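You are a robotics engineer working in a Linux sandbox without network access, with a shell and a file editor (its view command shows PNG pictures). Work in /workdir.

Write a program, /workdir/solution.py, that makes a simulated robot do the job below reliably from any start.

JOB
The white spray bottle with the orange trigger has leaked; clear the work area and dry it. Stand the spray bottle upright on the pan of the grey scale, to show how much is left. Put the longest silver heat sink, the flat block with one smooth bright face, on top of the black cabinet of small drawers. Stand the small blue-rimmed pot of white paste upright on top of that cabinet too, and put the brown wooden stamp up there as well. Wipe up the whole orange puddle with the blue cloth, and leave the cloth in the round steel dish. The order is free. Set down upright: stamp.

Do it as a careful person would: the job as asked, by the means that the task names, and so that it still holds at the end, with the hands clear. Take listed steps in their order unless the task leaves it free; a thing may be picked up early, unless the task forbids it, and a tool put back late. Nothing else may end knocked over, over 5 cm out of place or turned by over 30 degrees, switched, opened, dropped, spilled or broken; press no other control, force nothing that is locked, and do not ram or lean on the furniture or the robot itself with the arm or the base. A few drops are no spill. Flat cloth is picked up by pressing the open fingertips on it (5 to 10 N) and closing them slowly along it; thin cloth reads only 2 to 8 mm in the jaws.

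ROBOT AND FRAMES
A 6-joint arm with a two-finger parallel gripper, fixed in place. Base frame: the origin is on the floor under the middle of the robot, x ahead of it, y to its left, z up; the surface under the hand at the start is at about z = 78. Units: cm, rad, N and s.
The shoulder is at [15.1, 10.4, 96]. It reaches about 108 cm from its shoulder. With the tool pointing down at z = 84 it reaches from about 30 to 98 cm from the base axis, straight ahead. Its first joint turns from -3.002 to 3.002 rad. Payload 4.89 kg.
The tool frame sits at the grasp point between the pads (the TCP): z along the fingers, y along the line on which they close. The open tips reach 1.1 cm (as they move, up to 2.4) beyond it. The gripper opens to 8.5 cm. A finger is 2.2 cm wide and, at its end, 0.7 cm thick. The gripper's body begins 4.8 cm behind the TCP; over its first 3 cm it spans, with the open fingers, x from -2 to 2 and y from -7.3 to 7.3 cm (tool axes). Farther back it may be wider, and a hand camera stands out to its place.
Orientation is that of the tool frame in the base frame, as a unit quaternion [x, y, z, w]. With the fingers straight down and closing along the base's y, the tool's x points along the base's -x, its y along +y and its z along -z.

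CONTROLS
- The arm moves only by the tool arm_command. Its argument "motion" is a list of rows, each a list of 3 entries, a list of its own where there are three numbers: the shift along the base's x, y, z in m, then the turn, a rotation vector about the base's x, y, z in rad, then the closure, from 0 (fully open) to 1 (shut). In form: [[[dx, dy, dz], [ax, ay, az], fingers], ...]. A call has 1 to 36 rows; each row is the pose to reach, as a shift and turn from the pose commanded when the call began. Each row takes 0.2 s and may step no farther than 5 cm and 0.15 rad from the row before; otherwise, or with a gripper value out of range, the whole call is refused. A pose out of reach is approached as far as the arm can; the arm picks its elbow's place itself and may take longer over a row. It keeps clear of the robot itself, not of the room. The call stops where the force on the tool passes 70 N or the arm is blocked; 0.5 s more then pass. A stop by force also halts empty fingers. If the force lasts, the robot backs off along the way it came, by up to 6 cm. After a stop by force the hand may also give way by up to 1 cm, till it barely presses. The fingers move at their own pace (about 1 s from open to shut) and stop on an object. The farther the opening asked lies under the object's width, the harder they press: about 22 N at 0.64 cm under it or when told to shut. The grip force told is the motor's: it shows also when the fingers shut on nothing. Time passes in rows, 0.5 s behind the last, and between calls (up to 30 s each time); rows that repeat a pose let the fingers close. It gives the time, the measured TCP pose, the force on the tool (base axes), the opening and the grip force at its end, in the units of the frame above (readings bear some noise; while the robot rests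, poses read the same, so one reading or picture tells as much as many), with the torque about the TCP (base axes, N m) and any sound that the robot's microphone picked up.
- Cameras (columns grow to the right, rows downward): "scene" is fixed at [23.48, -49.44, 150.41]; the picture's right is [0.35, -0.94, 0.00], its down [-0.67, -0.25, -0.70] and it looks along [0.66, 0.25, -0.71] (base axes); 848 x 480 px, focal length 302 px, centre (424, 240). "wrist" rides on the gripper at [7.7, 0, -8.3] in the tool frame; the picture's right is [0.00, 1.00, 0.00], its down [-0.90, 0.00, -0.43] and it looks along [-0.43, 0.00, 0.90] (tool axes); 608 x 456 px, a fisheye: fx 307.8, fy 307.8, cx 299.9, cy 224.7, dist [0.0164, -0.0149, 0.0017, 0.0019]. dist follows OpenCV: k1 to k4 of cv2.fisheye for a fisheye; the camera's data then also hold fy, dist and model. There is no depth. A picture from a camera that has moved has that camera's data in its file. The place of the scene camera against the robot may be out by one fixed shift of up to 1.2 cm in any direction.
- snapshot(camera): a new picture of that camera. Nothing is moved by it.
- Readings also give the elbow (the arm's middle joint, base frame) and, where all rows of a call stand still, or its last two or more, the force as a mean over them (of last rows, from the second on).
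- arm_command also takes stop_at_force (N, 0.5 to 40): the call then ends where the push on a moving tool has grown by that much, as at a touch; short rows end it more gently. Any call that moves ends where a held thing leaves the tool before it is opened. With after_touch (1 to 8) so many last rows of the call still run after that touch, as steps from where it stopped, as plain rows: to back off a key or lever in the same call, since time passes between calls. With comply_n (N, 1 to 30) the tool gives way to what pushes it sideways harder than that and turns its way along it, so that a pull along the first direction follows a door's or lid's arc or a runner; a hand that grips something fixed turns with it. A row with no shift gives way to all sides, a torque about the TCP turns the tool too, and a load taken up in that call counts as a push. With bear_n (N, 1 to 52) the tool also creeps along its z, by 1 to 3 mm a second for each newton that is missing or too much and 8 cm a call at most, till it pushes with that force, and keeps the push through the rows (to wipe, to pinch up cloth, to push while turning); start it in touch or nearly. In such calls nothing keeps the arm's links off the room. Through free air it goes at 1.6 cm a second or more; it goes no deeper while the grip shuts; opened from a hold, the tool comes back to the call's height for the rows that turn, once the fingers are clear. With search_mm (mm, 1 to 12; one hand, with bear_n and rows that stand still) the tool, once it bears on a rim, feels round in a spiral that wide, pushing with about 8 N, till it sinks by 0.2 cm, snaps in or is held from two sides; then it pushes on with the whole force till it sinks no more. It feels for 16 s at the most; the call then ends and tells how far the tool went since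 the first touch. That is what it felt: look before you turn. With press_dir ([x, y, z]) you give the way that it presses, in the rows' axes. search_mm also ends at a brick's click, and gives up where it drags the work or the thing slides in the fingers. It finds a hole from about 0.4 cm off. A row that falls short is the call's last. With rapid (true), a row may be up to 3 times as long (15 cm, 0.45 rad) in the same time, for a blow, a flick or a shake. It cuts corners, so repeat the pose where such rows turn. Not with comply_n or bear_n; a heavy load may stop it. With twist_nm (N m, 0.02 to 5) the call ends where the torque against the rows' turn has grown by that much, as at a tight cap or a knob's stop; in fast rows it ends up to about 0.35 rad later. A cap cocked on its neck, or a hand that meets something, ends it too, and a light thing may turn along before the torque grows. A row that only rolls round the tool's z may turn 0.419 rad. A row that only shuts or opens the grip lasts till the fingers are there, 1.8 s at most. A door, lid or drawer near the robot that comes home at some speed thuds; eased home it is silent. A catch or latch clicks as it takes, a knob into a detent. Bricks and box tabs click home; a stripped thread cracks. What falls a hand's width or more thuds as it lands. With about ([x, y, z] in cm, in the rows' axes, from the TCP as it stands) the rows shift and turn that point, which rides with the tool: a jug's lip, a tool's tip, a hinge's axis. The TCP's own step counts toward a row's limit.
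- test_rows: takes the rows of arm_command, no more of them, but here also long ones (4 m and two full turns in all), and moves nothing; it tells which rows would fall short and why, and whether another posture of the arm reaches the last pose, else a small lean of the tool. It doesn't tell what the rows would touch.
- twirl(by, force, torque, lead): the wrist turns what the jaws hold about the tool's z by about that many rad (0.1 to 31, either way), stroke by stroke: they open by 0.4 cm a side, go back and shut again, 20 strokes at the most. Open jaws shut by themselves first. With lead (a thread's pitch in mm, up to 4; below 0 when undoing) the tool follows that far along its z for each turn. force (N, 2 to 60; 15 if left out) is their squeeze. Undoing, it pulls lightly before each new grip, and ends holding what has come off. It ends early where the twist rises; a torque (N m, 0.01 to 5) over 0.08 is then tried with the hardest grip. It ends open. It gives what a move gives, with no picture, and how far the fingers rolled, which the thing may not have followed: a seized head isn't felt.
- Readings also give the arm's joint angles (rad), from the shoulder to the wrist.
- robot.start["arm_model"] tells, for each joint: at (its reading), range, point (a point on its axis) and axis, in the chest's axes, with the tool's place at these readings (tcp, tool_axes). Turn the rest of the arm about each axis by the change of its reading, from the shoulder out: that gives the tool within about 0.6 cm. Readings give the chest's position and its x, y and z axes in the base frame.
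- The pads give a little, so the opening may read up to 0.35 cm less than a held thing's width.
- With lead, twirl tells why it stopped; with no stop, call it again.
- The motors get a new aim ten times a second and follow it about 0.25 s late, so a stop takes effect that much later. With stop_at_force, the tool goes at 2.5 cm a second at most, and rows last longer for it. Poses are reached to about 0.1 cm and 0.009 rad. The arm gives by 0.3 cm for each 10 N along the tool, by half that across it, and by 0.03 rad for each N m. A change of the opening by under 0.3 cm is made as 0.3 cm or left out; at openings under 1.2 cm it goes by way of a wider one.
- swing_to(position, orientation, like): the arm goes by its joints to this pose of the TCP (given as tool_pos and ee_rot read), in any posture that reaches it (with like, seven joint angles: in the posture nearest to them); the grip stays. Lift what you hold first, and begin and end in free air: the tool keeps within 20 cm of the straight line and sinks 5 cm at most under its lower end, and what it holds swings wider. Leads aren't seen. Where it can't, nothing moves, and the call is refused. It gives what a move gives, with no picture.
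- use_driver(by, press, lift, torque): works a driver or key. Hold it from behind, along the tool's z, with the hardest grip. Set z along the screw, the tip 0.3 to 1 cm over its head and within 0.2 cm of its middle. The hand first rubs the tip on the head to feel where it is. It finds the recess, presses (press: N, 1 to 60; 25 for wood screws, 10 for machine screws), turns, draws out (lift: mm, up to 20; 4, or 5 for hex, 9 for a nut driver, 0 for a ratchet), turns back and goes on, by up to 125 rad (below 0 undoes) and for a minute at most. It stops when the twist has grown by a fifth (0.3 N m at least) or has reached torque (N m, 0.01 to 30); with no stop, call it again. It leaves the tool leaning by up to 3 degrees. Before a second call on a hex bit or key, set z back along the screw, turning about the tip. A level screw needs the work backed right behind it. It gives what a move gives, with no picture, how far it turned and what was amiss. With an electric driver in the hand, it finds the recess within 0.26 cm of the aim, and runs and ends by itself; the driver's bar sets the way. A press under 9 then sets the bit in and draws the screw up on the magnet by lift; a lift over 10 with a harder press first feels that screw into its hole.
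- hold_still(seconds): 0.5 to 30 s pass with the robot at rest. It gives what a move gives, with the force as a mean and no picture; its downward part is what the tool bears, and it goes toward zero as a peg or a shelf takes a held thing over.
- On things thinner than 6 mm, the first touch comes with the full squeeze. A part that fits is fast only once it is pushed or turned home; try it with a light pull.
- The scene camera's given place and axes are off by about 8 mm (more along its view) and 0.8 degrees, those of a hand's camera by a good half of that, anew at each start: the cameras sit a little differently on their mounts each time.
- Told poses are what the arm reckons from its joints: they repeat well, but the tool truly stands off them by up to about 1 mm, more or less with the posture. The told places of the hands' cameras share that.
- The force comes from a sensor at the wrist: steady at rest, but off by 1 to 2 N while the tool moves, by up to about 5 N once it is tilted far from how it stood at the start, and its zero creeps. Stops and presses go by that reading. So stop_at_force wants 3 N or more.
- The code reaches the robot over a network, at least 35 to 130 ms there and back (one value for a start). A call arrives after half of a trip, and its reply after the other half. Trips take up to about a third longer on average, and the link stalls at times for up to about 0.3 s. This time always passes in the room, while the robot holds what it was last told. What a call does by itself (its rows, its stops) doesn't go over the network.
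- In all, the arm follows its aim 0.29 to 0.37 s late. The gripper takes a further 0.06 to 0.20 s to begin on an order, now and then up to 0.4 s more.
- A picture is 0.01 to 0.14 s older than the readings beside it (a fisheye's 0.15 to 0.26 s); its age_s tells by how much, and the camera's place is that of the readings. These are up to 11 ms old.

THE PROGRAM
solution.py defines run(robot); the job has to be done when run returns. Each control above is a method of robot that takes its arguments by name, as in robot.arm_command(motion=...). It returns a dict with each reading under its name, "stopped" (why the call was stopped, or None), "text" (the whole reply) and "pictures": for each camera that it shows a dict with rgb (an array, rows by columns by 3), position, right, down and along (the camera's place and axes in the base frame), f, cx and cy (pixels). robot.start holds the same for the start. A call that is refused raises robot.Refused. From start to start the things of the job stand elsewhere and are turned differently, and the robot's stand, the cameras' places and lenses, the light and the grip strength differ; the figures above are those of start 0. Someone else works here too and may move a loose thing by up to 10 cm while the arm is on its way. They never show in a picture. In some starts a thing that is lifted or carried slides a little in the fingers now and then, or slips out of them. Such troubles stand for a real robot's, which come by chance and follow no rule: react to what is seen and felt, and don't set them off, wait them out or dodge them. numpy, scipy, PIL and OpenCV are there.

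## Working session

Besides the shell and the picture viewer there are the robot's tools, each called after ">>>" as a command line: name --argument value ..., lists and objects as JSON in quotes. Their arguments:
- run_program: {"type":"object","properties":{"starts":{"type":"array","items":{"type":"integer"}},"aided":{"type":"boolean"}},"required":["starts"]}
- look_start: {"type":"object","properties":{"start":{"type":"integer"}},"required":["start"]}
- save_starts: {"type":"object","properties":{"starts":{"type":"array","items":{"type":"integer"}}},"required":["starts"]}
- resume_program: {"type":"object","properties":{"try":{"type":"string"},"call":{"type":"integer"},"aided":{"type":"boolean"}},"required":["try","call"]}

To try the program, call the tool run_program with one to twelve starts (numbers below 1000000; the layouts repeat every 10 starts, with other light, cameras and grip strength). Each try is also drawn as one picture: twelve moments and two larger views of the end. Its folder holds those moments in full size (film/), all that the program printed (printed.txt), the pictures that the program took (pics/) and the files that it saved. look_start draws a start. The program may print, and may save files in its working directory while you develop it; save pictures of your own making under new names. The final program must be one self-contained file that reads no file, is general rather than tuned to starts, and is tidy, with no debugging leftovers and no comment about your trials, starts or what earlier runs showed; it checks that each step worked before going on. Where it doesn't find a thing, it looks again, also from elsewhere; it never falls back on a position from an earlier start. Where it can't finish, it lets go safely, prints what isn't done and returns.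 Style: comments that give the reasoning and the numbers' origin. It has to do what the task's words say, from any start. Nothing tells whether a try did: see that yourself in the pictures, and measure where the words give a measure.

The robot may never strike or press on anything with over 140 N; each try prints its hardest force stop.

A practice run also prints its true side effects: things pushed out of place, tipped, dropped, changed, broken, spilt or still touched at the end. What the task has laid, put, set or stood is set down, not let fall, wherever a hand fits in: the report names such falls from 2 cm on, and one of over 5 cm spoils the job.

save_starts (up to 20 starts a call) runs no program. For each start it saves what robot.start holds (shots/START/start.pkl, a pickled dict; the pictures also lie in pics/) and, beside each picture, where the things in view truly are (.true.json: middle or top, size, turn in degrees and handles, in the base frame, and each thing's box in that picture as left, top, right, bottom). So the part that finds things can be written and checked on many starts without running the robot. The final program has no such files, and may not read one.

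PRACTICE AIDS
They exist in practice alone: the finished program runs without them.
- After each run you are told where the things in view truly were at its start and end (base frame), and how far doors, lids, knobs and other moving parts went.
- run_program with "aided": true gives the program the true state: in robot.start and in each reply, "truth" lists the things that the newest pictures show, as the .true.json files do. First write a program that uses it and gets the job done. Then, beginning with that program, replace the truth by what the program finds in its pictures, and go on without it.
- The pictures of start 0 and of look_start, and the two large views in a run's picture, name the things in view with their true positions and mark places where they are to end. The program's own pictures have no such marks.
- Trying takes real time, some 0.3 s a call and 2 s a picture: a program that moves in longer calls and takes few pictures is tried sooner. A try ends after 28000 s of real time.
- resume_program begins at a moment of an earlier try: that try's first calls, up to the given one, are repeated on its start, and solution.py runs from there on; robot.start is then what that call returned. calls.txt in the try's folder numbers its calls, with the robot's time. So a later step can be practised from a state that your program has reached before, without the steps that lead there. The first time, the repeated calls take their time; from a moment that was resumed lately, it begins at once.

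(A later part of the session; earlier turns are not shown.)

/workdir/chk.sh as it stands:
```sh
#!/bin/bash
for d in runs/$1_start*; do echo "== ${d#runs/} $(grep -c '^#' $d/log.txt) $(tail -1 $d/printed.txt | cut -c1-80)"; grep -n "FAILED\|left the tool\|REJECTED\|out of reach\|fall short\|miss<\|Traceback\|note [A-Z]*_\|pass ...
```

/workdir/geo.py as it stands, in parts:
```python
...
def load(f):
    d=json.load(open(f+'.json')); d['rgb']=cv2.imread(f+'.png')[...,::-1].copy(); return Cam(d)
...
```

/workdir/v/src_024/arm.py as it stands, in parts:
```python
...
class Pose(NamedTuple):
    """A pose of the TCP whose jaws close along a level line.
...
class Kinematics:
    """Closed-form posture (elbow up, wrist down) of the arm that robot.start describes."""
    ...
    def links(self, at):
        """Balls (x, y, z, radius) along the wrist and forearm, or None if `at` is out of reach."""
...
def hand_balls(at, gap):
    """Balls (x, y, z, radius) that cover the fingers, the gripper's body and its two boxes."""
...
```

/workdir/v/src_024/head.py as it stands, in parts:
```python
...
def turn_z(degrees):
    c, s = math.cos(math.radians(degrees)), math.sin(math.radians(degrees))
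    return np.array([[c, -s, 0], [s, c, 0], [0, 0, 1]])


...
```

>>> run_program --starts '[122,123,124,125,126,127,128,129,130,131]'

```text
start 122: the program ran to its end; ended at 420 s after 230 calls; force stops 0; side effects: none; picture: runs/024_start122/film.png
truly, at the start (base frame, cm): bench cleaner bottle middle [31.4, -16.7, 89.2], turned -46.0 degrees; parts scale pan top [61.8, -36.0, 79.8], turned -90.0 degrees; long heat sink middle [48.4, -17.3, 79.4], turned 163.0 degrees; small parts cabinet top top [84.0, 2.0, 108.0], turned -90.0 degrees; thermal paste pot middle [65.0, 20.6, 79.7], turned -136.0 degrees; rubber stamp middle [63.5, 34.5, 81.3], turned -90.0 degrees; microfibre cloth middle [38.1, 34.9, 78.3], its own corners [[21.6, 51.9, 78.3], [21.3, 19.5, 78.4], [53.6, 18.7, 78.3], [53.8, 51.0, 78.5]], 100% lying open; steel dish middle [31.6, -39.0, 80.5], turned -86.0 degrees; bench cleaner bottle trigger middle [29.3, -14.5, 96.0], turned to -0.0 degrees (shut 0.0, open 20.0)
truly, at the end (base frame, cm): bench cleaner bottle middle [60.4, -35.9, 91.0], turned 0.0 degrees; parts scale pan top [61.8, -36.0, 79.8], turned -90.0 degrees; long heat sink middle [83.7, 2.0, 109.4], turned -179.0 degrees; small parts cabinet top top [84.0, 2.0, 108.0], turned -90.0 degrees; thermal paste pot middle [83.4, -10.9, 109.7], turned -135.0 degrees; rubber stamp middle [83.1, 15.1, 111.3], turned -88.0 degrees; microfibre cloth middle [31.4, -37.6, 81.8], its own corners [[29.5, -38.9, 78.7], [28.6, -40.0, 78.7], [29.4, -38.4, 80.6], [29.0, -31.7, 78.3]], 14% lying open; steel dish middle [31.6, -39.0, 80.5], turned -86.0 degrees; bench cleaner bottle trigger middle [57.3, -35.9, 97.8], turned to -0.0 degrees (shut 0.0, open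 20.0)
truly, parts that move: bench cleaner bottle trigger turns from 0 (shut) to 20 (open) degrees: -0 at the start, -0 to -0 on the way, -0 at the end; desk fan vanes turns from 0 (shut) to 180 (open) degrees: 0 at the start, 0 to 0 on the way, 0 at the end; top left small parts cabinet drawer slides from 0 (shut) to 125 (open) mm: 0 at the start, 0 to 0 on the way, 0 at the end; top second small parts cabinet drawer slides from 0 (shut) to 125 (open) mm: 0 at the start, 0 to 0 on the way, 0 at the end; second left small parts cabinet drawer slides from 0 (shut) to 125 (open) mm: 0 at the start, 0 to 0 on the way, 0 at the end; second second small parts cabinet drawer slides from 0 (shut) to 125 (open) mm: 0 at the start, 0 to 0 on the way, 0 at the end; third left small parts cabinet drawer slides from 0 (shut) to 125 (open) mm: 0 at the start, 0 to 0 on the way, 0 at the end; top third small parts cabinet drawer slides from 0 (shut) to 125 (open) mm: 0 at the start, 0 to 0 on the way, 0 at the end
The job is done.

start 123: the program ran to its end; ended at 417 s after 229 calls; force stops 0; side effects: none; picture: runs/024_start123/film.png
truly, at the start (base frame, cm): bench cleaner bottle middle [42.8, -23.4, 89.2], turned 37.0 degrees; parts scale pan top [71.8, -41.0, 79.8], turned -90.0 degrees; long heat sink middle [41.0, -9.5, 79.4], turned 102.0 degrees; small parts cabinet top top [94.0, -3.0, 108.0], turned -90.0 degrees; thermal paste pot middle [82.5, 9.4, 79.7], turned -92.0 degrees; rubber stamp middle [73.5, 29.5, 81.3], turned -90.0 degrees; microfibre cloth middle [48.1, 29.9, 78.3], its own corners [[31.6, 46.8, 78.3], [31.3, 14.5, 78.4], [63.6, 13.7, 78.3], [63.8, 45.9, 78.5]], 100% lying open; steel dish middle [42.5, -46.9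, 80.5], turned -170.0 degrees
truly, at the end (base frame, cm): bench cleaner bottle middle [70.3, -41.1, 91.0], turned 0.0 degrees; long heat sink middle [93.6, -2.9, 109.4], turned 180.0 degrees; small parts cabinet top top [94.0, -3.0, 108.0], turned -90.0 degrees; thermal paste pot middle [93.3, -15.9, 109.7], turned -92.0 degrees; rubber stamp middle [93.2, 10.1, 111.3], turned -90.0 degrees; microfibre cloth middle [42.8, -46.7, 82.5], its own corners [[39.3, -47.6, 78.7], [39.9, -48.1, 78.6], [45.8, -47.0, 78.6], [45.7, -49.4, 78.7]], 13% lying open; steel dish middle [42.5, -46.9, 80.5], turned -170.0 degrees; bench cleaner bottle trigger middle [67.2, -41.1, 97.8], turned to -0.0 degrees (shut 0.0, open 20.0)
truly, parts that move: bench cleaner bottle trigger turns from 0 (shut) to 20 (open) degrees: -0 at the start, -0 to -0 on the way, -0 at the end; desk fan vanes turns from 0 (shut) to 180 (open) degrees: 0 at the start, 0 to 0 on the way, 0 at the end; top left small parts cabinet drawer slides from 0 (shut) to 125 (open) mm: 0 at the start, 0 to 0 on the way, 0 at the end; second left small parts cabinet drawer slides from 0 (shut) to 125 (open) mm: 0 at the start, 0 to 0 on the way, 0 at the end; top second small parts cabinet drawer slides from 0 (shut) to 125 (open) mm: 0 at the start, 0 to 0 on the way, 0 at the end; top third small parts cabinet drawer slides from 0 (shut) to 125 (open) mm: 0 at the start, 0 to 0 on the way, 0 at the end; top right small parts cabinet drawer slides from 0 (shut) to 125 (open) mm: 0 at the start, 0 to 0 on the way, 0 at the end; second second small parts cabinet drawer slides from 0 (shut) to 125 (open) mm: 0 at the start, 0 to 0 on the way, 0 at the end
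The job is done.

start 124: the program ran to its end; ended at 490 s after 274 calls; force stops 0; side effects: none; picture: runs/024_start124/film.png
truly, at the start (base frame, cm): bench cleaner bottle middle [45.9, -17.8, 89.2], turned 80.0 degrees; parts scale pan top [71.8, -36.0, 79.8], turned -90.0 degrees; long heat sink middle [37.0, -13.2, 79.4], turned -97.0 degrees; small parts cabinet top top [94.0, 2.0, 108.0], turned -90.0 degrees; thermal paste pot middle [76.5, 16.9, 79.7], turned -55.0 degrees; rubber stamp middle [73.5, 34.5, 81.3], turned -90.0 degrees; microfibre cloth middle [48.1, 34.9, 78.3], its own corners [[31.6, 51.8, 78.3], [31.3, 19.5, 78.4], [63.6, 18.7, 78.3], [63.8, 50.9, 78.5]], 100% lying open; steel dish middle [45.0, -33.7, 80.5], turned -116.0 degrees; bench cleaner bottle trigger middle [45.4, -20.9, 96.0], turned to -0.0 degrees (shut 0.0, open 20.0)
truly, at the end (base frame, cm): bench cleaner bottle middle [70.4, -36.0, 91.0], turned 0.0 degrees; long heat sink middle [93.7, 2.1, 109.4], turned -180.0 degrees; small parts cabinet top top [94.0, 2.0, 108.0], turned -90.0 degrees; thermal paste pot middle [93.3, -11.0, 109.7], turned -54.0 degrees; rubber stamp middle [93.0, 15.1, 111.3], turned -105.0 degrees; microfibre cloth middle [46.5, -33.6, 82.2], its own corners [[38.9, -32.7, 84.1], [43.6, -36.8, 78.6], [47.6, -34.0, 78.7], [47.2, -33.4, 78.6]], 16% lying open; steel dish middle [45.0, -33.7, 80.5], turned -116.0 degrees; bench cleaner bottle trigger middle [67.3, -36.0, 97.8], turned to -0.0 degrees (shut 0.0, open 20.0)
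truly, parts that move: bench cleaner bottle trigger turns from 0 (shut) to 20 (open) degrees: -0 at the start, -0 to -0 on the way, -0 at the end; desk fan vanes turns from 0 (shut) to 180 (open) degrees: 0 at the start, 0 to 0 on the way, 0 at the end; top left small parts cabinet drawer slides from 0 (shut) to 125 (open) mm: 0 at the start, 0 to 0 on the way, 0 at the end; top second small parts cabinet drawer slides from 0 (shut) to 125 (open) mm: 0 at the start, 0 to 0 on the way, 0 at the end; second left small parts cabinet drawer slides from 0 (shut) to 125 (open) mm: 0 at the start, 0 to 0 on the way, 0 at the end; top third small parts cabinet drawer slides from 0 (shut) to 125 (open) mm: 0 at the start, 0 to 0 on the way, 0 at the end; top right small parts cabinet drawer slides from 0 (shut) to 125 (open) mm: 0 at the start, 0 to 0 on the way, 0 at the end; second third small parts cabinet drawer slides from 0 (shut) to 125 (open) mm: 0 at the start, 0 to 0 on the way, 0 at the end
The job is done.

start 125: the program ran to its end; ended at 549 s after 318 calls; force stops 0; side effects: none; picture: runs/024_start125/film.png
truly, at the start (base frame, cm): bench cleaner bottle middle [40.9, -24.2, 89.2], turned -3.0 degrees; parts scale pan top [71.8, -41.0, 79.8], turned -90.0 degrees; long heat sink middle [59.9, -19.3, 79.4], turned -94.0 degrees; small parts cabinet top top [94.0, -3.0, 108.0], turned -90.0 degrees; thermal paste pot middle [72.9, 20.3, 79.7], turned 104.0 degrees; rubber stamp middle [73.5, 29.5, 81.3], turned -90.0 degrees; microfibre cloth middle [48.1, 29.9, 78.3], its own corners [[31.6, 46.8, 78.3], [31.3, 14.5, 78.4], [63.6, 13.7, 78.3], [63.8, 45.9, 78.5]], 100% lying open; steel dish middle [48.0, -44.4, 80.5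], turned -24.0 degrees; bench cleaner bottle trigger middle [37.9, -24.0, 96.0], turned to -0.0 degrees (shut 0.0, open 20.0)
truly, at the end (base frame, cm): bench cleaner bottle middle [70.5, -41.0, 91.0], turned 0.0 degrees; long heat sink middle [93.5, -3.1, 109.4], turned 180.0 degrees; small parts cabinet top top [94.0, -3.0, 108.0], turned -90.0 degrees; thermal paste pot middle [93.1, -16.1, 109.7], turned 103.0 degrees; rubber stamp middle [93.2, 9.8, 111.3], turned -90.0 degrees; microfibre cloth middle [48.1, -44.1, 82.0], its own corners [[46.5, -47.2, 78.6], [44.1, -42.2, 78.6], [49.7, -41.2, 78.7], [47.9, -41.5, 78.6]], 15% lying open; steel dish middle [48.0, -44.4, 80.5], turned -24.0 degrees; bench cleaner bottle trigger middle [67.4, -41.0, 97.8], turned to -0.0 degrees (shut 0.0, open 20.0)
truly, parts that move: bench cleaner bottle trigger turns from 0 (shut) to 20 (open) degrees: -0 at the start, -0 to -0 on the way, -0 at the end; desk fan vanes turns from 0 (shut) to 180 (open) degrees: 0 at the start, 0 to 0 on the way, 0 at the end; top left small parts cabinet drawer slides from 0 (shut) to 125 (open) mm: 0 at the start, 0 to 0 on the way, 0 at the end; second left small parts cabinet drawer slides from 0 (shut) to 125 (open) mm: 0 at the start, 0 to 0 on the way, 0 at the end; top second small parts cabinet drawer slides from 0 (shut) to 125 (open) mm: 0 at the start, 0 to 0 on the way, 0 at the end; top third small parts cabinet drawer slides from 0 (shut) to 125 (open) mm: 0 at the start, 0 to 0 on the way, 0 at the end; top right small parts cabinet drawer slides from 0 (shut) to 125 (open) mm: 0 at the start, 0 to 0 on the way, 0 at the end; second second small parts cabinet drawer slides from 0 (shut) to 125 (open) mm: 0 at the start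, 0 to 0 on the way, 0 at the end
The job is done.

start 126: the program ran to its end; ended at 411 s after 230 calls; force stops 0; side effects: none; picture: runs/024_start126/film.png
truly, at the start (base frame, cm): bench cleaner bottle middle [42.4, -14.2, 89.2], turned -107.0 degrees; parts scale pan top [71.8, -36.0, 79.8], turned -90.0 degrees; long heat sink middle [61.3, -4.3, 79.4], turned -86.0 degrees; small parts cabinet top top [94.0, 2.0, 108.0], turned -90.0 degrees; thermal paste pot middle [80.1, 7.1, 79.7], turned -20.0 degrees; rubber stamp middle [73.5, 34.5, 81.3], turned -90.0 degrees; microfibre cloth middle [48.1, 34.9, 78.3], its own corners [[31.6, 51.8, 78.3], [31.3, 19.5, 78.4], [63.6, 18.7, 78.3], [63.8, 50.9, 78.5]], 100% lying open; steel dish middle [42.2, -42.3, 80.5], turned 118.0 degrees; bench cleaner bottle trigger middle [43.3, -11.3, 96.0], turned to -0.0 degrees (shut 0.0, open 20.0)
truly, at the end (base frame, cm): bench cleaner bottle middle [72.7, -36.0, 91.0], turned 180.0 degrees; parts scale pan top [71.8, -36.0, 79.8], turned -90.0 degrees; long heat sink middle [93.7, 2.1, 109.4], turned -1.0 degrees; small parts cabinet top top [94.0, 2.0, 108.0], turned -90.0 degrees; thermal paste pot middle [93.2, -10.9, 109.7], turned -20.0 degrees; rubber stamp middle [93.3, 15.2, 111.3], turned -108.0 degrees; microfibre cloth middle [42.0, -42.0, 82.2], its own corners [[40.8, -41.4, 78.6], [38.5, -45.5, 81.3], [39.8, -41.5, 79.2], [42.8, -43.4, 78.6]], 13% lying open; steel dish middle [42.2, -42.3, 80.5], turned 119.0 degrees
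truly, parts that move: bench cleaner bottle trigger turns from 0 (shut) to 20 (open) degrees: -0 at the start, -0 to -0 on the way, -0 at the end; desk fan vanes turns from 0 (shut) to 180 (open) degrees: 0 at the start, 0 to 0 on the way, 0 at the end; top left small parts cabinet drawer slides from 0 (shut) to 125 (open) mm: 0 at the start, 0 to 0 on the way, 0 at the end; top second small parts cabinet drawer slides from 0 (shut) to 125 (open) mm: 0 at the start, 0 to 0 on the way, 0 at the end; second left small parts cabinet drawer slides from 0 (shut) to 125 (open) mm: 0 at the start, 0 to 0 on the way, 0 at the end; top third small parts cabinet drawer slides from 0 (shut) to 125 (open) mm: 0 at the start, 0 to 0 on the way, 0 at the end; top right small parts cabinet drawer slides from 0 (shut) to 125 (open) mm: 0 at the start, 0 to 0 on the way, 0 at the end; second third small parts cabinet drawer slides from 0 (shut) to 125 (open) mm: 0 at the start, 0 to 0 on the way, 0 at the end
The job is done.

start 127: the program ran to its end; ended at 404 s after 230 calls; force stops 0; side effects: none; picture: runs/024_start127/film.png
truly, at the start (base frame, cm): bench cleaner bottle middle [31.1, -19.6, 89.2], turned 58.0 degrees; parts scale pan top [61.8, -36.0, 79.8], turned -90.0 degrees; long heat sink middle [43.6, -22.1, 79.4], turned 168.0 degrees; small parts cabinet top top [84.0, 2.0, 108.0], turned -90.0 degrees; thermal paste pot middle [39.1, 14.4, 79.7], turned 7.0 degrees; rubber stamp middle [63.5, 34.5, 81.3], turned -90.0 degrees; microfibre cloth middle [38.1, 34.9, 78.3], its own corners [[21.6, 51.8, 78.3], [21.3, 19.5, 78.4], [53.6, 18.7, 78.3], [53.8, 51.0, 78.5]], 100% lying open; steel dish middle [33.7, -42.1, 80.5], turned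 -154.0 degrees
truly, at the end (base frame, cm): bench cleaner bottle middle [60.3, -36.0, 91.0], turned 0.0 degrees; long heat sink middle [83.8, 1.7, 109.4], turned 179.0 degrees; small parts cabinet top top [84.0, 2.0, 108.0], turned -90.0 degrees; thermal paste pot middle [83.3, -11.3, 109.7], turned 21.0 degrees; microfibre cloth middle [33.6, -42.1, 82.2], its own corners [[32.5, -46.3, 78.7], [35.4, -46.3, 78.6], [33.4, -45.8, 78.9], [38.6, -42.8, 80.0]], 13% lying open; steel dish middle [33.7, -42.1, 80.5], turned -154.0 degrees; bench cleaner bottle trigger middle [57.2, -36.0, 97.8], turned to -0.0 degrees (shut 0.0, open 20.0)
truly, parts that move: bench cleaner bottle trigger turns from 0 (shut) to 20 (open) degrees: -0 at the start, -0 to -0 on the way, -0 at the end; desk fan vanes turns from 0 (shut) to 180 (open) degrees: 0 at the start, 0 to 0 on the way, 0 at the end; top left small parts cabinet drawer slides from 0 (shut) to 125 (open) mm: 0 at the start, 0 to 0 on the way, 0 at the end; top second small parts cabinet drawer slides from 0 (shut) to 125 (open) mm: 0 at the start, 0 to 0 on the way, 0 at the end; second left small parts cabinet drawer slides from 0 (shut) to 125 (open) mm: 0 at the start, 0 to 0 on the way, 0 at the end; second second small parts cabinet drawer slides from 0 (shut) to 125 (open) mm: 0 at the start, 0 to 0 on the way, 0 at the end; third left small parts cabinet drawer slides from 0 (shut) to 125 (open) mm: 0 at the start, 0 to 0 on the way, 0 at the end; top third small parts cabinet drawer slides from 0 (shut) to 125 (open) mm: 0 at the start, 0 to 0 on the way, 0 at the end
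The job is done.

start 128: the program ran to its end; ended at 426 s after 230 calls; force stops 0; side effects: none; picture: runs/024_start128/film.png
truly, at the start (base frame, cm): bench cleaner bottle middle [33.8, -23.0, 89.2], turned 120.0 degrees; parts scale pan top [66.8, -31.0, 79.8], turned -90.0 degrees; long heat sink middle [56.1, -17.6, 79.4], turned -8.0 degrees; small parts cabinet top top [89.0, 7.0, 108.0], turned -90.0 degrees; thermal paste pot middle [74.4, 3.7, 79.7], turned 13.0 degrees; rubber stamp middle [68.5, 39.5, 81.3], turned -90.0 degrees; microfibre cloth middle [43.1, 39.9, 78.3], its own corners [[26.6, 56.9, 78.3], [26.3, 24.5, 78.4], [58.6, 23.7, 78.3], [58.8, 56.0, 78.5]], 100% lying open; steel dish middle [37.9, -39.2, 80.5], turned -163.0 degrees; bench cleaner bottle trigger middle [35.4, -25.7, 96.0], turned to -0.0 degrees (shut 0.0, open 20.0)
truly, at the end (base frame, cm): bench cleaner bottle middle [67.7, -31.0, 91.0], turned 180.0 degrees; long heat sink middle [88.8, 7.1, 109.4], turned 0.0 degrees; small parts cabinet top top [89.0, 7.0, 108.0], turned -90.0 degrees; thermal paste pot middle [88.3, -5.9, 109.7], turned 28.0 degrees; rubber stamp middle [88.1, 20.1, 111.3], turned -105.0 degrees; microfibre cloth middle [38.0, -38.7, 81.7], its own corners [[30.3, -37.4, 86.3], [33.2, -39.5, 80.7], [35.6, -37.5, 78.6], [39.4, -34.4, 78.7]], 12% lying open; steel dish middle [37.9, -38.9, 80.5], turned -163.0 degrees; lid middle [28.5, -55.5, 78.5], turned -90.0 degrees
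truly, parts that move: bench cleaner bottle trigger turns from 0 (shut) to 20 (open) degrees: -0 at the start, -0 to -0 on the way, -0 at the end; top left small parts cabinet drawer slides from 0 (shut) to 125 (open) mm: 0 at the start, 0 to 0 on the way, 0 at the end; desk fan vanes turns from 0 (shut) to 180 (open) degrees: 0 at the start, 0 to 0 on the way, 0 at the end; top second small parts cabinet drawer slides from 0 (shut) to 125 (open) mm: 0 at the start, 0 to 0 on the way, 0 at the end; second left small parts cabinet drawer slides from 0 (shut) to 125 (open) mm: 0 at the start, 0 to 0 on the way, 0 at the end; second second small parts cabinet drawer slides from 0 (shut) to 125 (open) mm: 0 at the start, 0 to 0 on the way, 0 at the end; top third small parts cabinet drawer slides from 0 (shut) to 125 (open) mm: 0 at the start, 0 to 0 on the way, 0 at the end; third left small parts cabinet drawer slides from 0 (shut) to 125 (open) mm: 0 at the start, 0 to 0 on the way, 0 at the end
The job is done.

start 129: the program ran to its end; ended at 412 s after 230 calls; force stops 0; side effects: none; picture: runs/024_start129/film.png
truly, at the start (base frame, cm): bench cleaner bottle middle [45.7, -16.0, 89.2], turned -21.0 degrees; parts scale pan top [71.8, -36.0, 79.8], turned -90.0 degrees; long heat sink middle [60.4, -15.0, 79.4], turned 34.0 degrees; small parts cabinet top top [94.0, 2.0, 108.0], turned -90.0 degrees; thermal paste pot middle [78.4, 8.1, 79.7], turned -148.0 degrees; rubber stamp middle [73.5, 34.5, 81.3], turned -90.0 degrees; microfibre cloth middle [48.1, 34.9, 78.3], its own corners [[31.6, 51.8, 78.3], [31.3, 19.5, 78.4], [63.6, 18.7, 78.3], [63.8, 50.9, 78.5]], 100% lying open; steel dish middle [45.8, -43.5, 80.5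], turned 123.0 degrees
truly, at the end (base frame, cm): bench cleaner bottle middle [70.4, -36.1, 91.0], turned 0.0 degrees; thermal paste pot middle [93.1, -10.9, 109.7], turned -152.0 degrees; microfibre cloth middle [45.7, -43.2, 82.0], its own corners [[42.7, -40.3, 78.7], [47.8, -45.8, 78.6], [47.5, -43.9, 78.7], [46.2, -39.4, 78.7]], 11% lying open; steel dish middle [45.8, -43.5, 80.5], turned 123.0 degrees; bench cleaner bottle trigger middle [67.3, -36.2, 97.8], turned to -0.0 degrees (shut 0.0, open 20.0)
truly, parts that move: bench cleaner bottle trigger turns from 0 (shut) to 20 (open) degrees: -0 at the start, -0 to -0 on the way, -0 at the end; desk fan vanes turns from 0 (shut) to 180 (open) degrees: 0 at the start, 0 to 0 on the way, 0 at the end; top left small parts cabinet drawer slides from 0 (shut) to 125 (open) mm: 0 at the start, 0 to 0 on the way, 0 at the end; top second small parts cabinet drawer slides from 0 (shut) to 125 (open) mm: 0 at the start, 0 to 0 on the way, 0 at the end; second left small parts cabinet drawer slides from 0 (shut) to 125 (open) mm: 0 at the start, 0 to 0 on the way, 0 at the end; top third small parts cabinet drawer slides from 0 (shut) to 125 (open) mm: 0 at the start, 0 to 0 on the way, 0 at the end; top right small parts cabinet drawer slides from 0 (shut) to 125 (open) mm: 0 at the start, 0 to 0 on the way, 0 at the end; second third small parts cabinet drawer slides from 0 (shut) to 125 (open) mm: 0 at the start, 0 to 0 on the way, 0 at the end
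The job is done.

start 130: the program ran to its end; ended at 417 s after 230 calls; force stops 0; side effects: none; picture: runs/024_start130/film.png
truly, at the start (base frame, cm): bench cleaner bottle middle [48.5, -5.0, 89.2], turned 47.0 degrees; parts scale pan top [71.8, -31.0, 79.8], turned -90.0 degrees; long heat sink middle [61.3, -5.5, 79.4], turned -5.0 degrees; small parts cabinet top top [94.0, 7.0, 108.0], turned -90.0 degrees; thermal paste pot middle [67.6, 14.6, 79.7], turned 129.0 degrees; rubber stamp middle [73.5, 39.5, 81.3], turned -90.0 degrees; microfibre cloth middle [48.1, 39.9, 78.3], its own corners [[31.6, 56.8, 78.3], [31.3, 24.5, 78.4], [63.6, 23.7, 78.3], [63.8, 55.9, 78.5]], 100% lying open; steel dish middle [40.9, -34.4, 80.5], turned -131.0 degrees; bench cleaner bottle trigger middle [46.4, -7.3, 96.0], turned to -0.0 degrees (shut 0.0, open 20.0)
truly, at the end (base frame, cm): bench cleaner bottle middle [70.5, -31.1, 91.0], turned 0.0 degrees; long heat sink middle [93.7, 7.2, 109.4], turned 1.0 degrees; thermal paste pot middle [93.3, -5.8, 109.7], turned 129.0 degrees; rubber stamp middle [93.2, 20.2, 111.3], turned -131.0 degrees; microfibre cloth middle [41.7, -33.7, 81.7], its own corners [[38.9, -34.2, 78.7], [41.2, -38.2, 78.6], [44.1, -36.4, 78.7], [41.7, -27.2, 78.3]], 16% lying open; steel dish middle [40.9, -34.4, 80.5], turned -131.0 degrees; bench cleaner bottle trigger middle [67.4, -31.2, 97.8], turned to -0.0 degrees (shut 0.0, open 20.0)
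truly, parts that move: bench cleaner bottle trigger turns from 0 (shut) to 20 (open) degrees: -0 at the start, -0 to -0 on the way, -0 at the end; desk fan vanes turns from 0 (shut) to 180 (open) degrees: 0 at the start, 0 to 0 on the way, 0 at the end; top left small parts cabinet drawer slides from 0 (shut) to 125 (open) mm: 0 at the start, 0 to 0 on the way, 0 at the end; top second small parts cabinet drawer slides from 0 (shut) to 125 (open) mm: 0 at the start, 0 to 0 on the way, 0 at the end; second left small parts cabinet drawer slides from 0 (shut) to 125 (open) mm: 0 at the start, 0 to 0 on the way, 0 at the end; second second small parts cabinet drawer slides from 0 (shut) to 125 (open) mm: 0 at the start, 0 to 0 on the way, 0 at the end; top third small parts cabinet drawer slides from 0 (shut) to 125 (open) mm: 0 at the start, 0 to 0 on the way, 0 at the end; top right small parts cabinet drawer slides from 0 (shut) to 125 (open) mm: 0 at the start, 0 to 0 on the way, 0 at the end
The job is done.

start 131: the program ran to its end; ended at 444 s after 230 calls; force stops 0; side effects: none; picture: runs/024_start131/film.png
truly, at the start (base frame, cm): bench cleaner bottle middle [41.5, -11.3, 89.2], turned -65.0 degrees; parts scale pan top [71.8, -36.0, 79.8], turned -90.0 degrees; long heat sink middle [53.5, -12.8, 79.4], turned 131.0 degrees; small parts cabinet top top [94.0, 2.0, 108.0], turned -90.0 degrees; thermal paste pot middle [82.4, 18.0, 79.7], turned -169.0 degrees; rubber stamp middle [73.5, 34.5, 81.3], turned -90.0 degrees; microfibre cloth middle [48.1, 34.9, 78.3], its own corners [[31.6, 51.8, 78.3], [31.3, 19.5, 78.4], [63.6, 18.7, 78.3], [63.8, 50.9, 78.5]], 100% lying open; steel dish middle [39.6, -42.0, 80.5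], turned 101.0 degrees; bench cleaner bottle trigger middle [40.2, -8.6, 96.0], turned to -0.0 degrees (shut 0.0, open 20.0)
truly, at the end (base frame, cm): bench cleaner bottle middle [70.4, -36.1, 91.0], turned 0.0 degrees; long heat sink middle [93.5, 1.9, 109.4], turned -180.0 degrees; small parts cabinet top top [94.0, 2.0, 108.0], turned -90.0 degrees; thermal paste pot middle [93.3, -11.1, 109.7], turned -169.0 degrees; rubber stamp middle [93.1, 14.9, 111.3], turned -105.0 degrees; microfibre cloth middle [39.7, -40.9, 81.7], its own corners [[36.0, -44.8, 78.6], [37.2, -46.2, 79.3], [39.9, -45.1, 79.2], [39.1, -33.8, 78.3]], 15% lying open; steel dish middle [39.6, -42.0, 80.5], turned 101.0 degrees
truly, parts that move: bench cleaner bottle trigger turns from 0 (shut) to 20 (open) degrees: -0 at the start, -0 to -0 on the way, -0 at the end; desk fan vanes turns from 0 (shut) to 180 (open) degrees: 0 at the start, 0 to 0 on the way, 0 at the end; top left small parts cabinet drawer slides from 0 (shut) to 125 (open) mm: 0 at the start, 0 to 0 on the way, 0 at the end; top second small parts cabinet drawer slides from 0 (shut) to 125 (open) mm: 0 at the start, 0 to 0 on the way, 0 at the end; second left small parts cabinet drawer slides from 0 (shut) to 125 (open) mm: 0 at the start, 0 to 0 on the way, 0 at the end; top third small parts cabinet drawer slides from 0 (shut) to 125 (open) mm: 0 at the start, 0 to 0 on the way, 0 at the end; top right small parts cabinet drawer slides from 0 (shut) to 125 (open) mm: 0 at the start, 0 to 0 on the way, 0 at the end; second third small parts cabinet drawer slides from 0 (shut) to 125 (open) mm: 0 at the start, 0 to 0 on the way, 0 at the end
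The job is done.
```

```bash
cd /workdir; ./chk.sh 024; for s in $(seq 122 131); do echo $s $(grep "in_dish" runs/024_start$s/log.txt | sed 's/in_dish rim/D/; s/\[[^]]*\]//' | tr '\n' '|'); done; ls runs/024_start122/film | head -20; python3 - <<'E'
import cv2,numpy as np
ims=[cv2.imread(f'/workdir/runs/024_start{s}/film.png')[620:980,0:640] for s in range(122,132)]
ims=[cv2.resize(i,(533,300),interpolation=cv2.INTER_AREA) for i in ims]+[np.zeros((300,533,3),np.uint8)]*2
cv2.imwrite('/workdir/v/a.png',np.vstack([np.hstack(ims[i:i+3]) for i in range(0,12,3)]))
E
```

```text
== 024_start122 175 The job is done.
== 024_start123 174 The job is done.
== 024_start124 206 The job is done.
129:#124 208s miss<pick<deliver [36.7, -17.2, 89.0] Fz -1.1 gap 8.49   
== 024_start125 237 The job is done.
78:#77 123s miss<pick<deliver [70.2, 17.6, 88.9] Fz 0.1 gap 8.53   
165:#167 274s pick<deliver [59.6, -21.6, 85.7] Fz -0.2 gap 1.29 STOP stopped in row 6: the held thing left the tool; the commanded
== 024_start126 175 The job is done.
== 024_start127 175 The job is done.
194:#193 358s tamp [33.3, -42.2, 91.8] Fz -0.4 gap 2.99 STOP stopped in row 4: the held thing left the tool; the commanded pose is
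== 024_start128 175 The job is done.
== 024_start129 175 The job is done.
== 024_start130 175 The job is done.
== 024_start131 175 The job is done.
122 D 0.49 area 98.25 outside 16.8125| D 0.51 area 100.9375 outside 16.0625|
123 D 0.42 area 114.1875 outside 8.9375| D 0.41 area 123.375 outside 6.625|
124 D 0.44 area 131.4375 outside 27.3125| D 0.46 area 136.75 outside 26.4375|
125 D 0.4 area 129.3125 outside 10.4375| D 0.39 area 134.3125 outside 10.875|
126 D 0.38 area 114.9375 outside 8.5| D 0.35 area 122.875 outside 4.375|
127 D 0.4 area 109.125 outside 8.9375| D 0.41 area 116.625 outside 10.625|
128 D 0.36 area 104.6875 outside 0.0| D 0.37 area 109.5625 outside 0.0|
129 D 0.35 area 105.375 outside 0.0| D 0.35 area 104.375 outside 0.0|
130 D 0.43 area 132.9375 outside 12.0625| D 0.48 area 136.4375 outside 14.9375|
131 D 0.4 area 109.875 outside 22.0| D 0.43 area 131.5625 outside 16.375|
00_0s.png
01_19s.png
02_56s.png
03_75s.png
04_107s.png
05_127s.png
06_161s.png
07_191s.png
08_240s.png
09_290s.png
10_363s.png
11_420s.png
```

View /workdir/v/a.png

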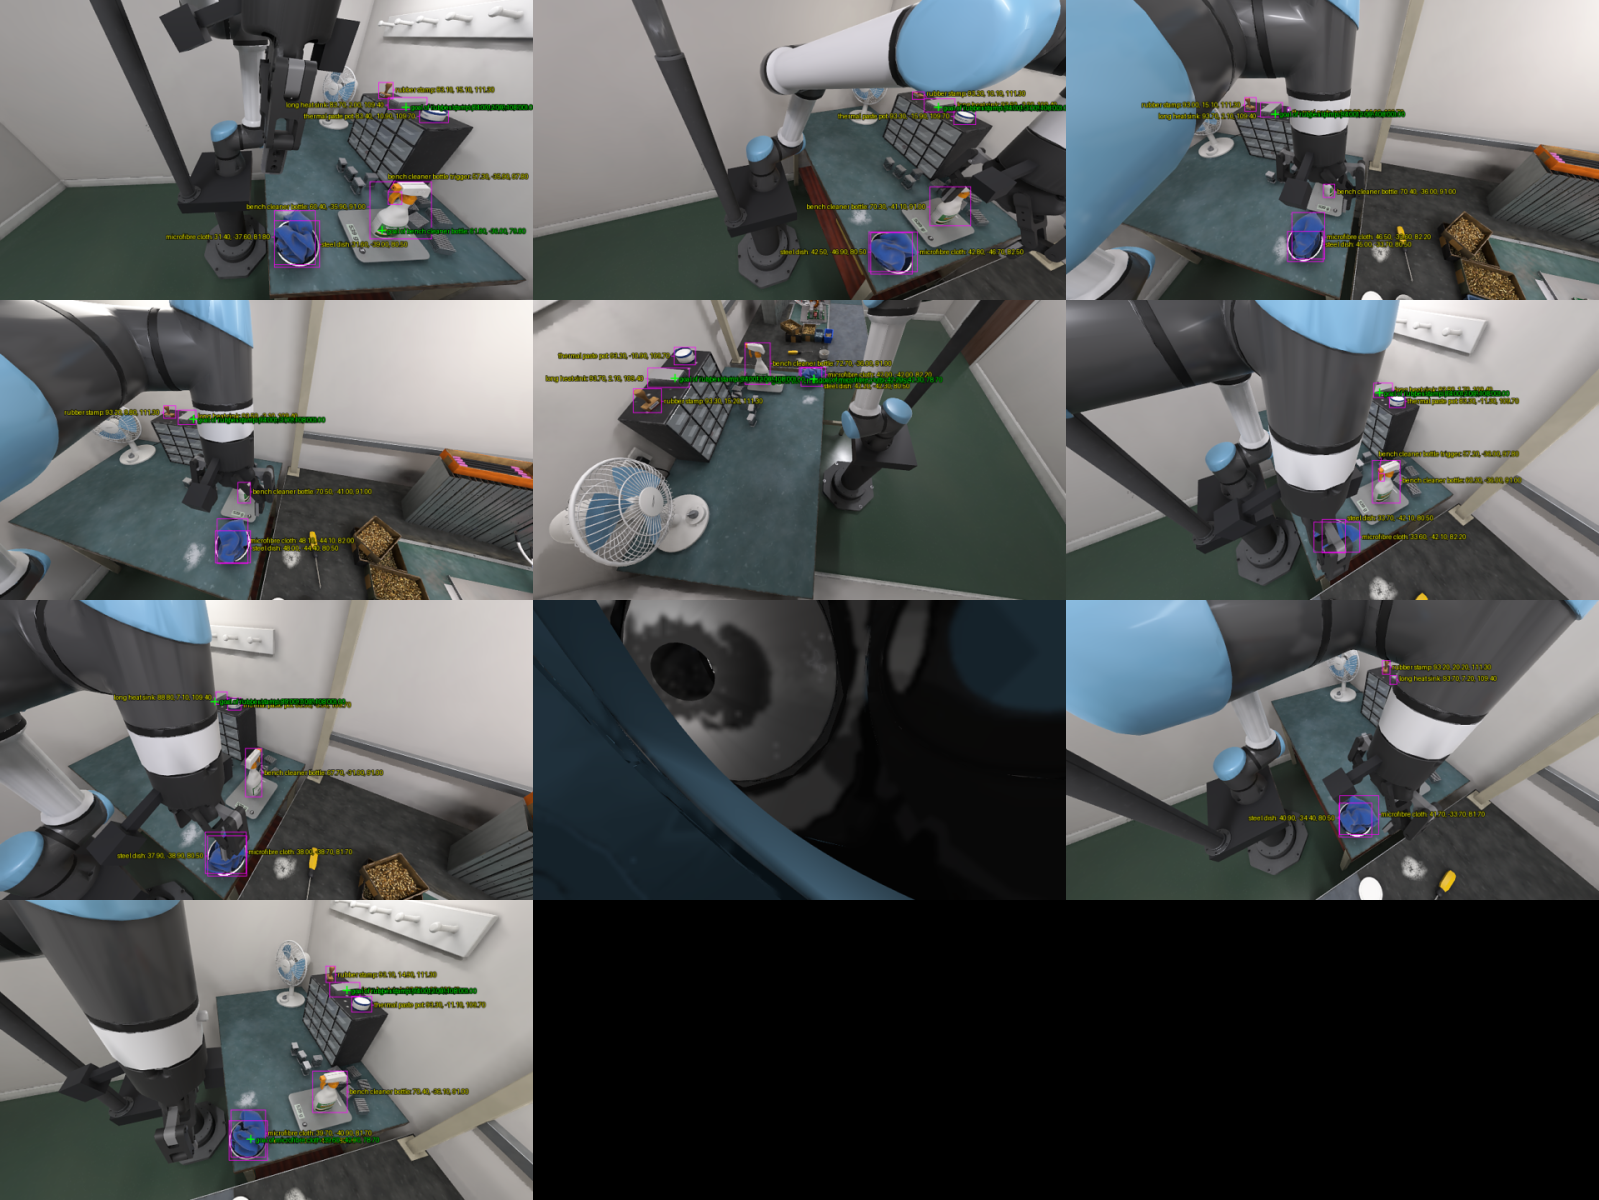

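```bash
cd /workdir && python3 - <<'E'
import sys; sys.argv=['x']
from rp import *
import glob
for d in sorted(glob.glob('runs/02[34]_start*')+glob.glob('runs/021_start*')):
    L=pickle.load(open(d+'/log.pkl','rb')); st=L['start']; c=np.array(st['pictures']['scene']['position']); K=Kinematics(st); best=(99,)
    for r in L['views']:
        R=Rotation.from_quat(r['reading']['ee_rot']).as_matrix(); yaw=math.degrees(math.atan2(-R[0,1],R[1,1])); lean=math.degrees(math.atan2(R[:,2]@turn_z(yaw)[:,0],-R[2,2]))
        at=Pose(np.array(r['reading']['tool_pos']),yaw,lean); b=K.links(at)
        if b is None: continue
        b=np.vstack([b,hand_balls(at,8.5)]); dd=(np.linalg.norm(b[:,:3]-c,axis=1)-b[:,3]).min()
        best=min(best,(round(dd,1),at.p.round().tolist(),r['tag']))
    print(d[-8:],c.round(),best)
E
```

```text
_start40 [  7. -64. 151.] (np.float64(31.3), [42.0, -32.0, 123.0], 'find')
_start41 [ 40. -64. 150.] (np.float64(24.7), [43.0, -35.0, 123.0], 'look_at<find')
_start42 [ 41. -64. 150.] (np.float64(22.0), [37.0, -37.0, 123.0], 'look_at<find')
_start43 [  7. -64. 135.] (np.float64(32.7), [35.0, -33.0, 123.0], 'look_at<find')
_start44 [  5. -63. 151.] (np.float64(31.0), [42.0, -32.0, 123.0], 'look_over')
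_start45 [ 24. -50. 150.] (np.float64(5.8), [54.0, -46.0, 123.0], 'look_at<find')
_start46 [ 40. -63. 134.] (np.float64(20.4), [72.0, -36.0, 110.0], 'deliver')
_start47 [ 40. -63. 150.] (np.float64(19.9), [31.0, -40.0, 123.0], 'look_at<find')
_start48 [ 40. -64. 150.] (np.float64(17.5), [56.0, -41.0, 123.0], 'look_at<find')
_start49 [  7. -64. 151.] (np.float64(18.9), [43.0, -55.0, 123.0], 'look_at<find')
start110 [ 41. -63. 135.] (np.float64(15.2), [32.0, -44.0, 123.0], 'look_at<find_cloth')
start111 [ 40.  49. 150.] (np.float64(-0.1), [39.0, 45.0, 123.0], 'look_at<find_cloth')
start112 [ 41. -63. 135.] (np.float64(14.8), [53.0, -46.0, 123.0], 'look_at<find')
start113 [ 23. -49. 134.] (np.float64(4.8), [35.0, -55.0, 123.0], 'look_at<find_cloth')
start114 [ 23. -63. 151.] (np.float64(18.6), [36.0, -43.0, 123.0], 'look_at<find_cloth')
start115 [ 22. -49. 150.] (np.float64(-1.1), [39.0, -54.0, 123.0], 'look_at<find_cloth')
start116 [ 41. -64. 135.] (np.float64(8.8), [35.0, -51.0, 123.0], 'look_at<find_cloth')
start117 [ 23. -64. 135.] (np.float64(7.1), [25.0, -52.0, 123.0], 'look_at<find_cloth')
start118 [ 23. -49. 150.] (np.float64(3.9), [30.0, -49.0, 123.0], 'look_at<find_cloth')
start119 [ 40.  49. 150.] (np.float64(-0.2), [39.0, 45.0, 123.0], 'look_at<find_cloth')
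start120 [ 22. -63. 135.] (np.float64(16.3), [32.0, -44.0, 123.0], 'look_at<find_cloth')
start121 [ 40. -63. 134.] (np.float64(20.1), [71.0, -36.0, 110.0], 'deliver')
start122 [ 22. -63. 135.] (np.float64(9.0), [23.0, -48.0, 123.0], 'look_at<find_cloth')
start123 [  6. -63. 151.] (np.float64(12.9), [34.0, -56.0, 123.0], 'look_at<find_cloth')
start124 [ 24. -50. 151.] (np.float64(3.8), [39.0, -43.0, 123.0], 'look_at<find_cloth')
start125 [ 24. -65. 151.] (np.float64(9.3), [41.0, -54.0, 123.0], 'look_at<find_cloth')
start126 [ 40.  49. 150.] (np.float64(-0.3), [39.0, 45.0, 123.0], 'look_at<find_cloth')
start127 [ 23. -64. 150.] (np.float64(7.5), [24.0, -53.0, 123.0], 'look_at<find_cloth')
start128 [ 23. -64. 151.] (np.float64(13.2), [29.0, -49.0, 123.0], 'look_at<find_cloth')
start129 [ 22. -49. 150.] (np.float64(-1.4), [37.0, -53.0, 123.0], 'look_at<find_cloth')
start130 [ 23. -49. 150.] (np.float64(6.3), [32.0, -44.0, 123.0], 'look_at<find_cloth')
start131 [ 40. -64. 150.] (np.float64(8.9), [31.0, -52.0, 123.0], 'look_at<find_cloth')
```

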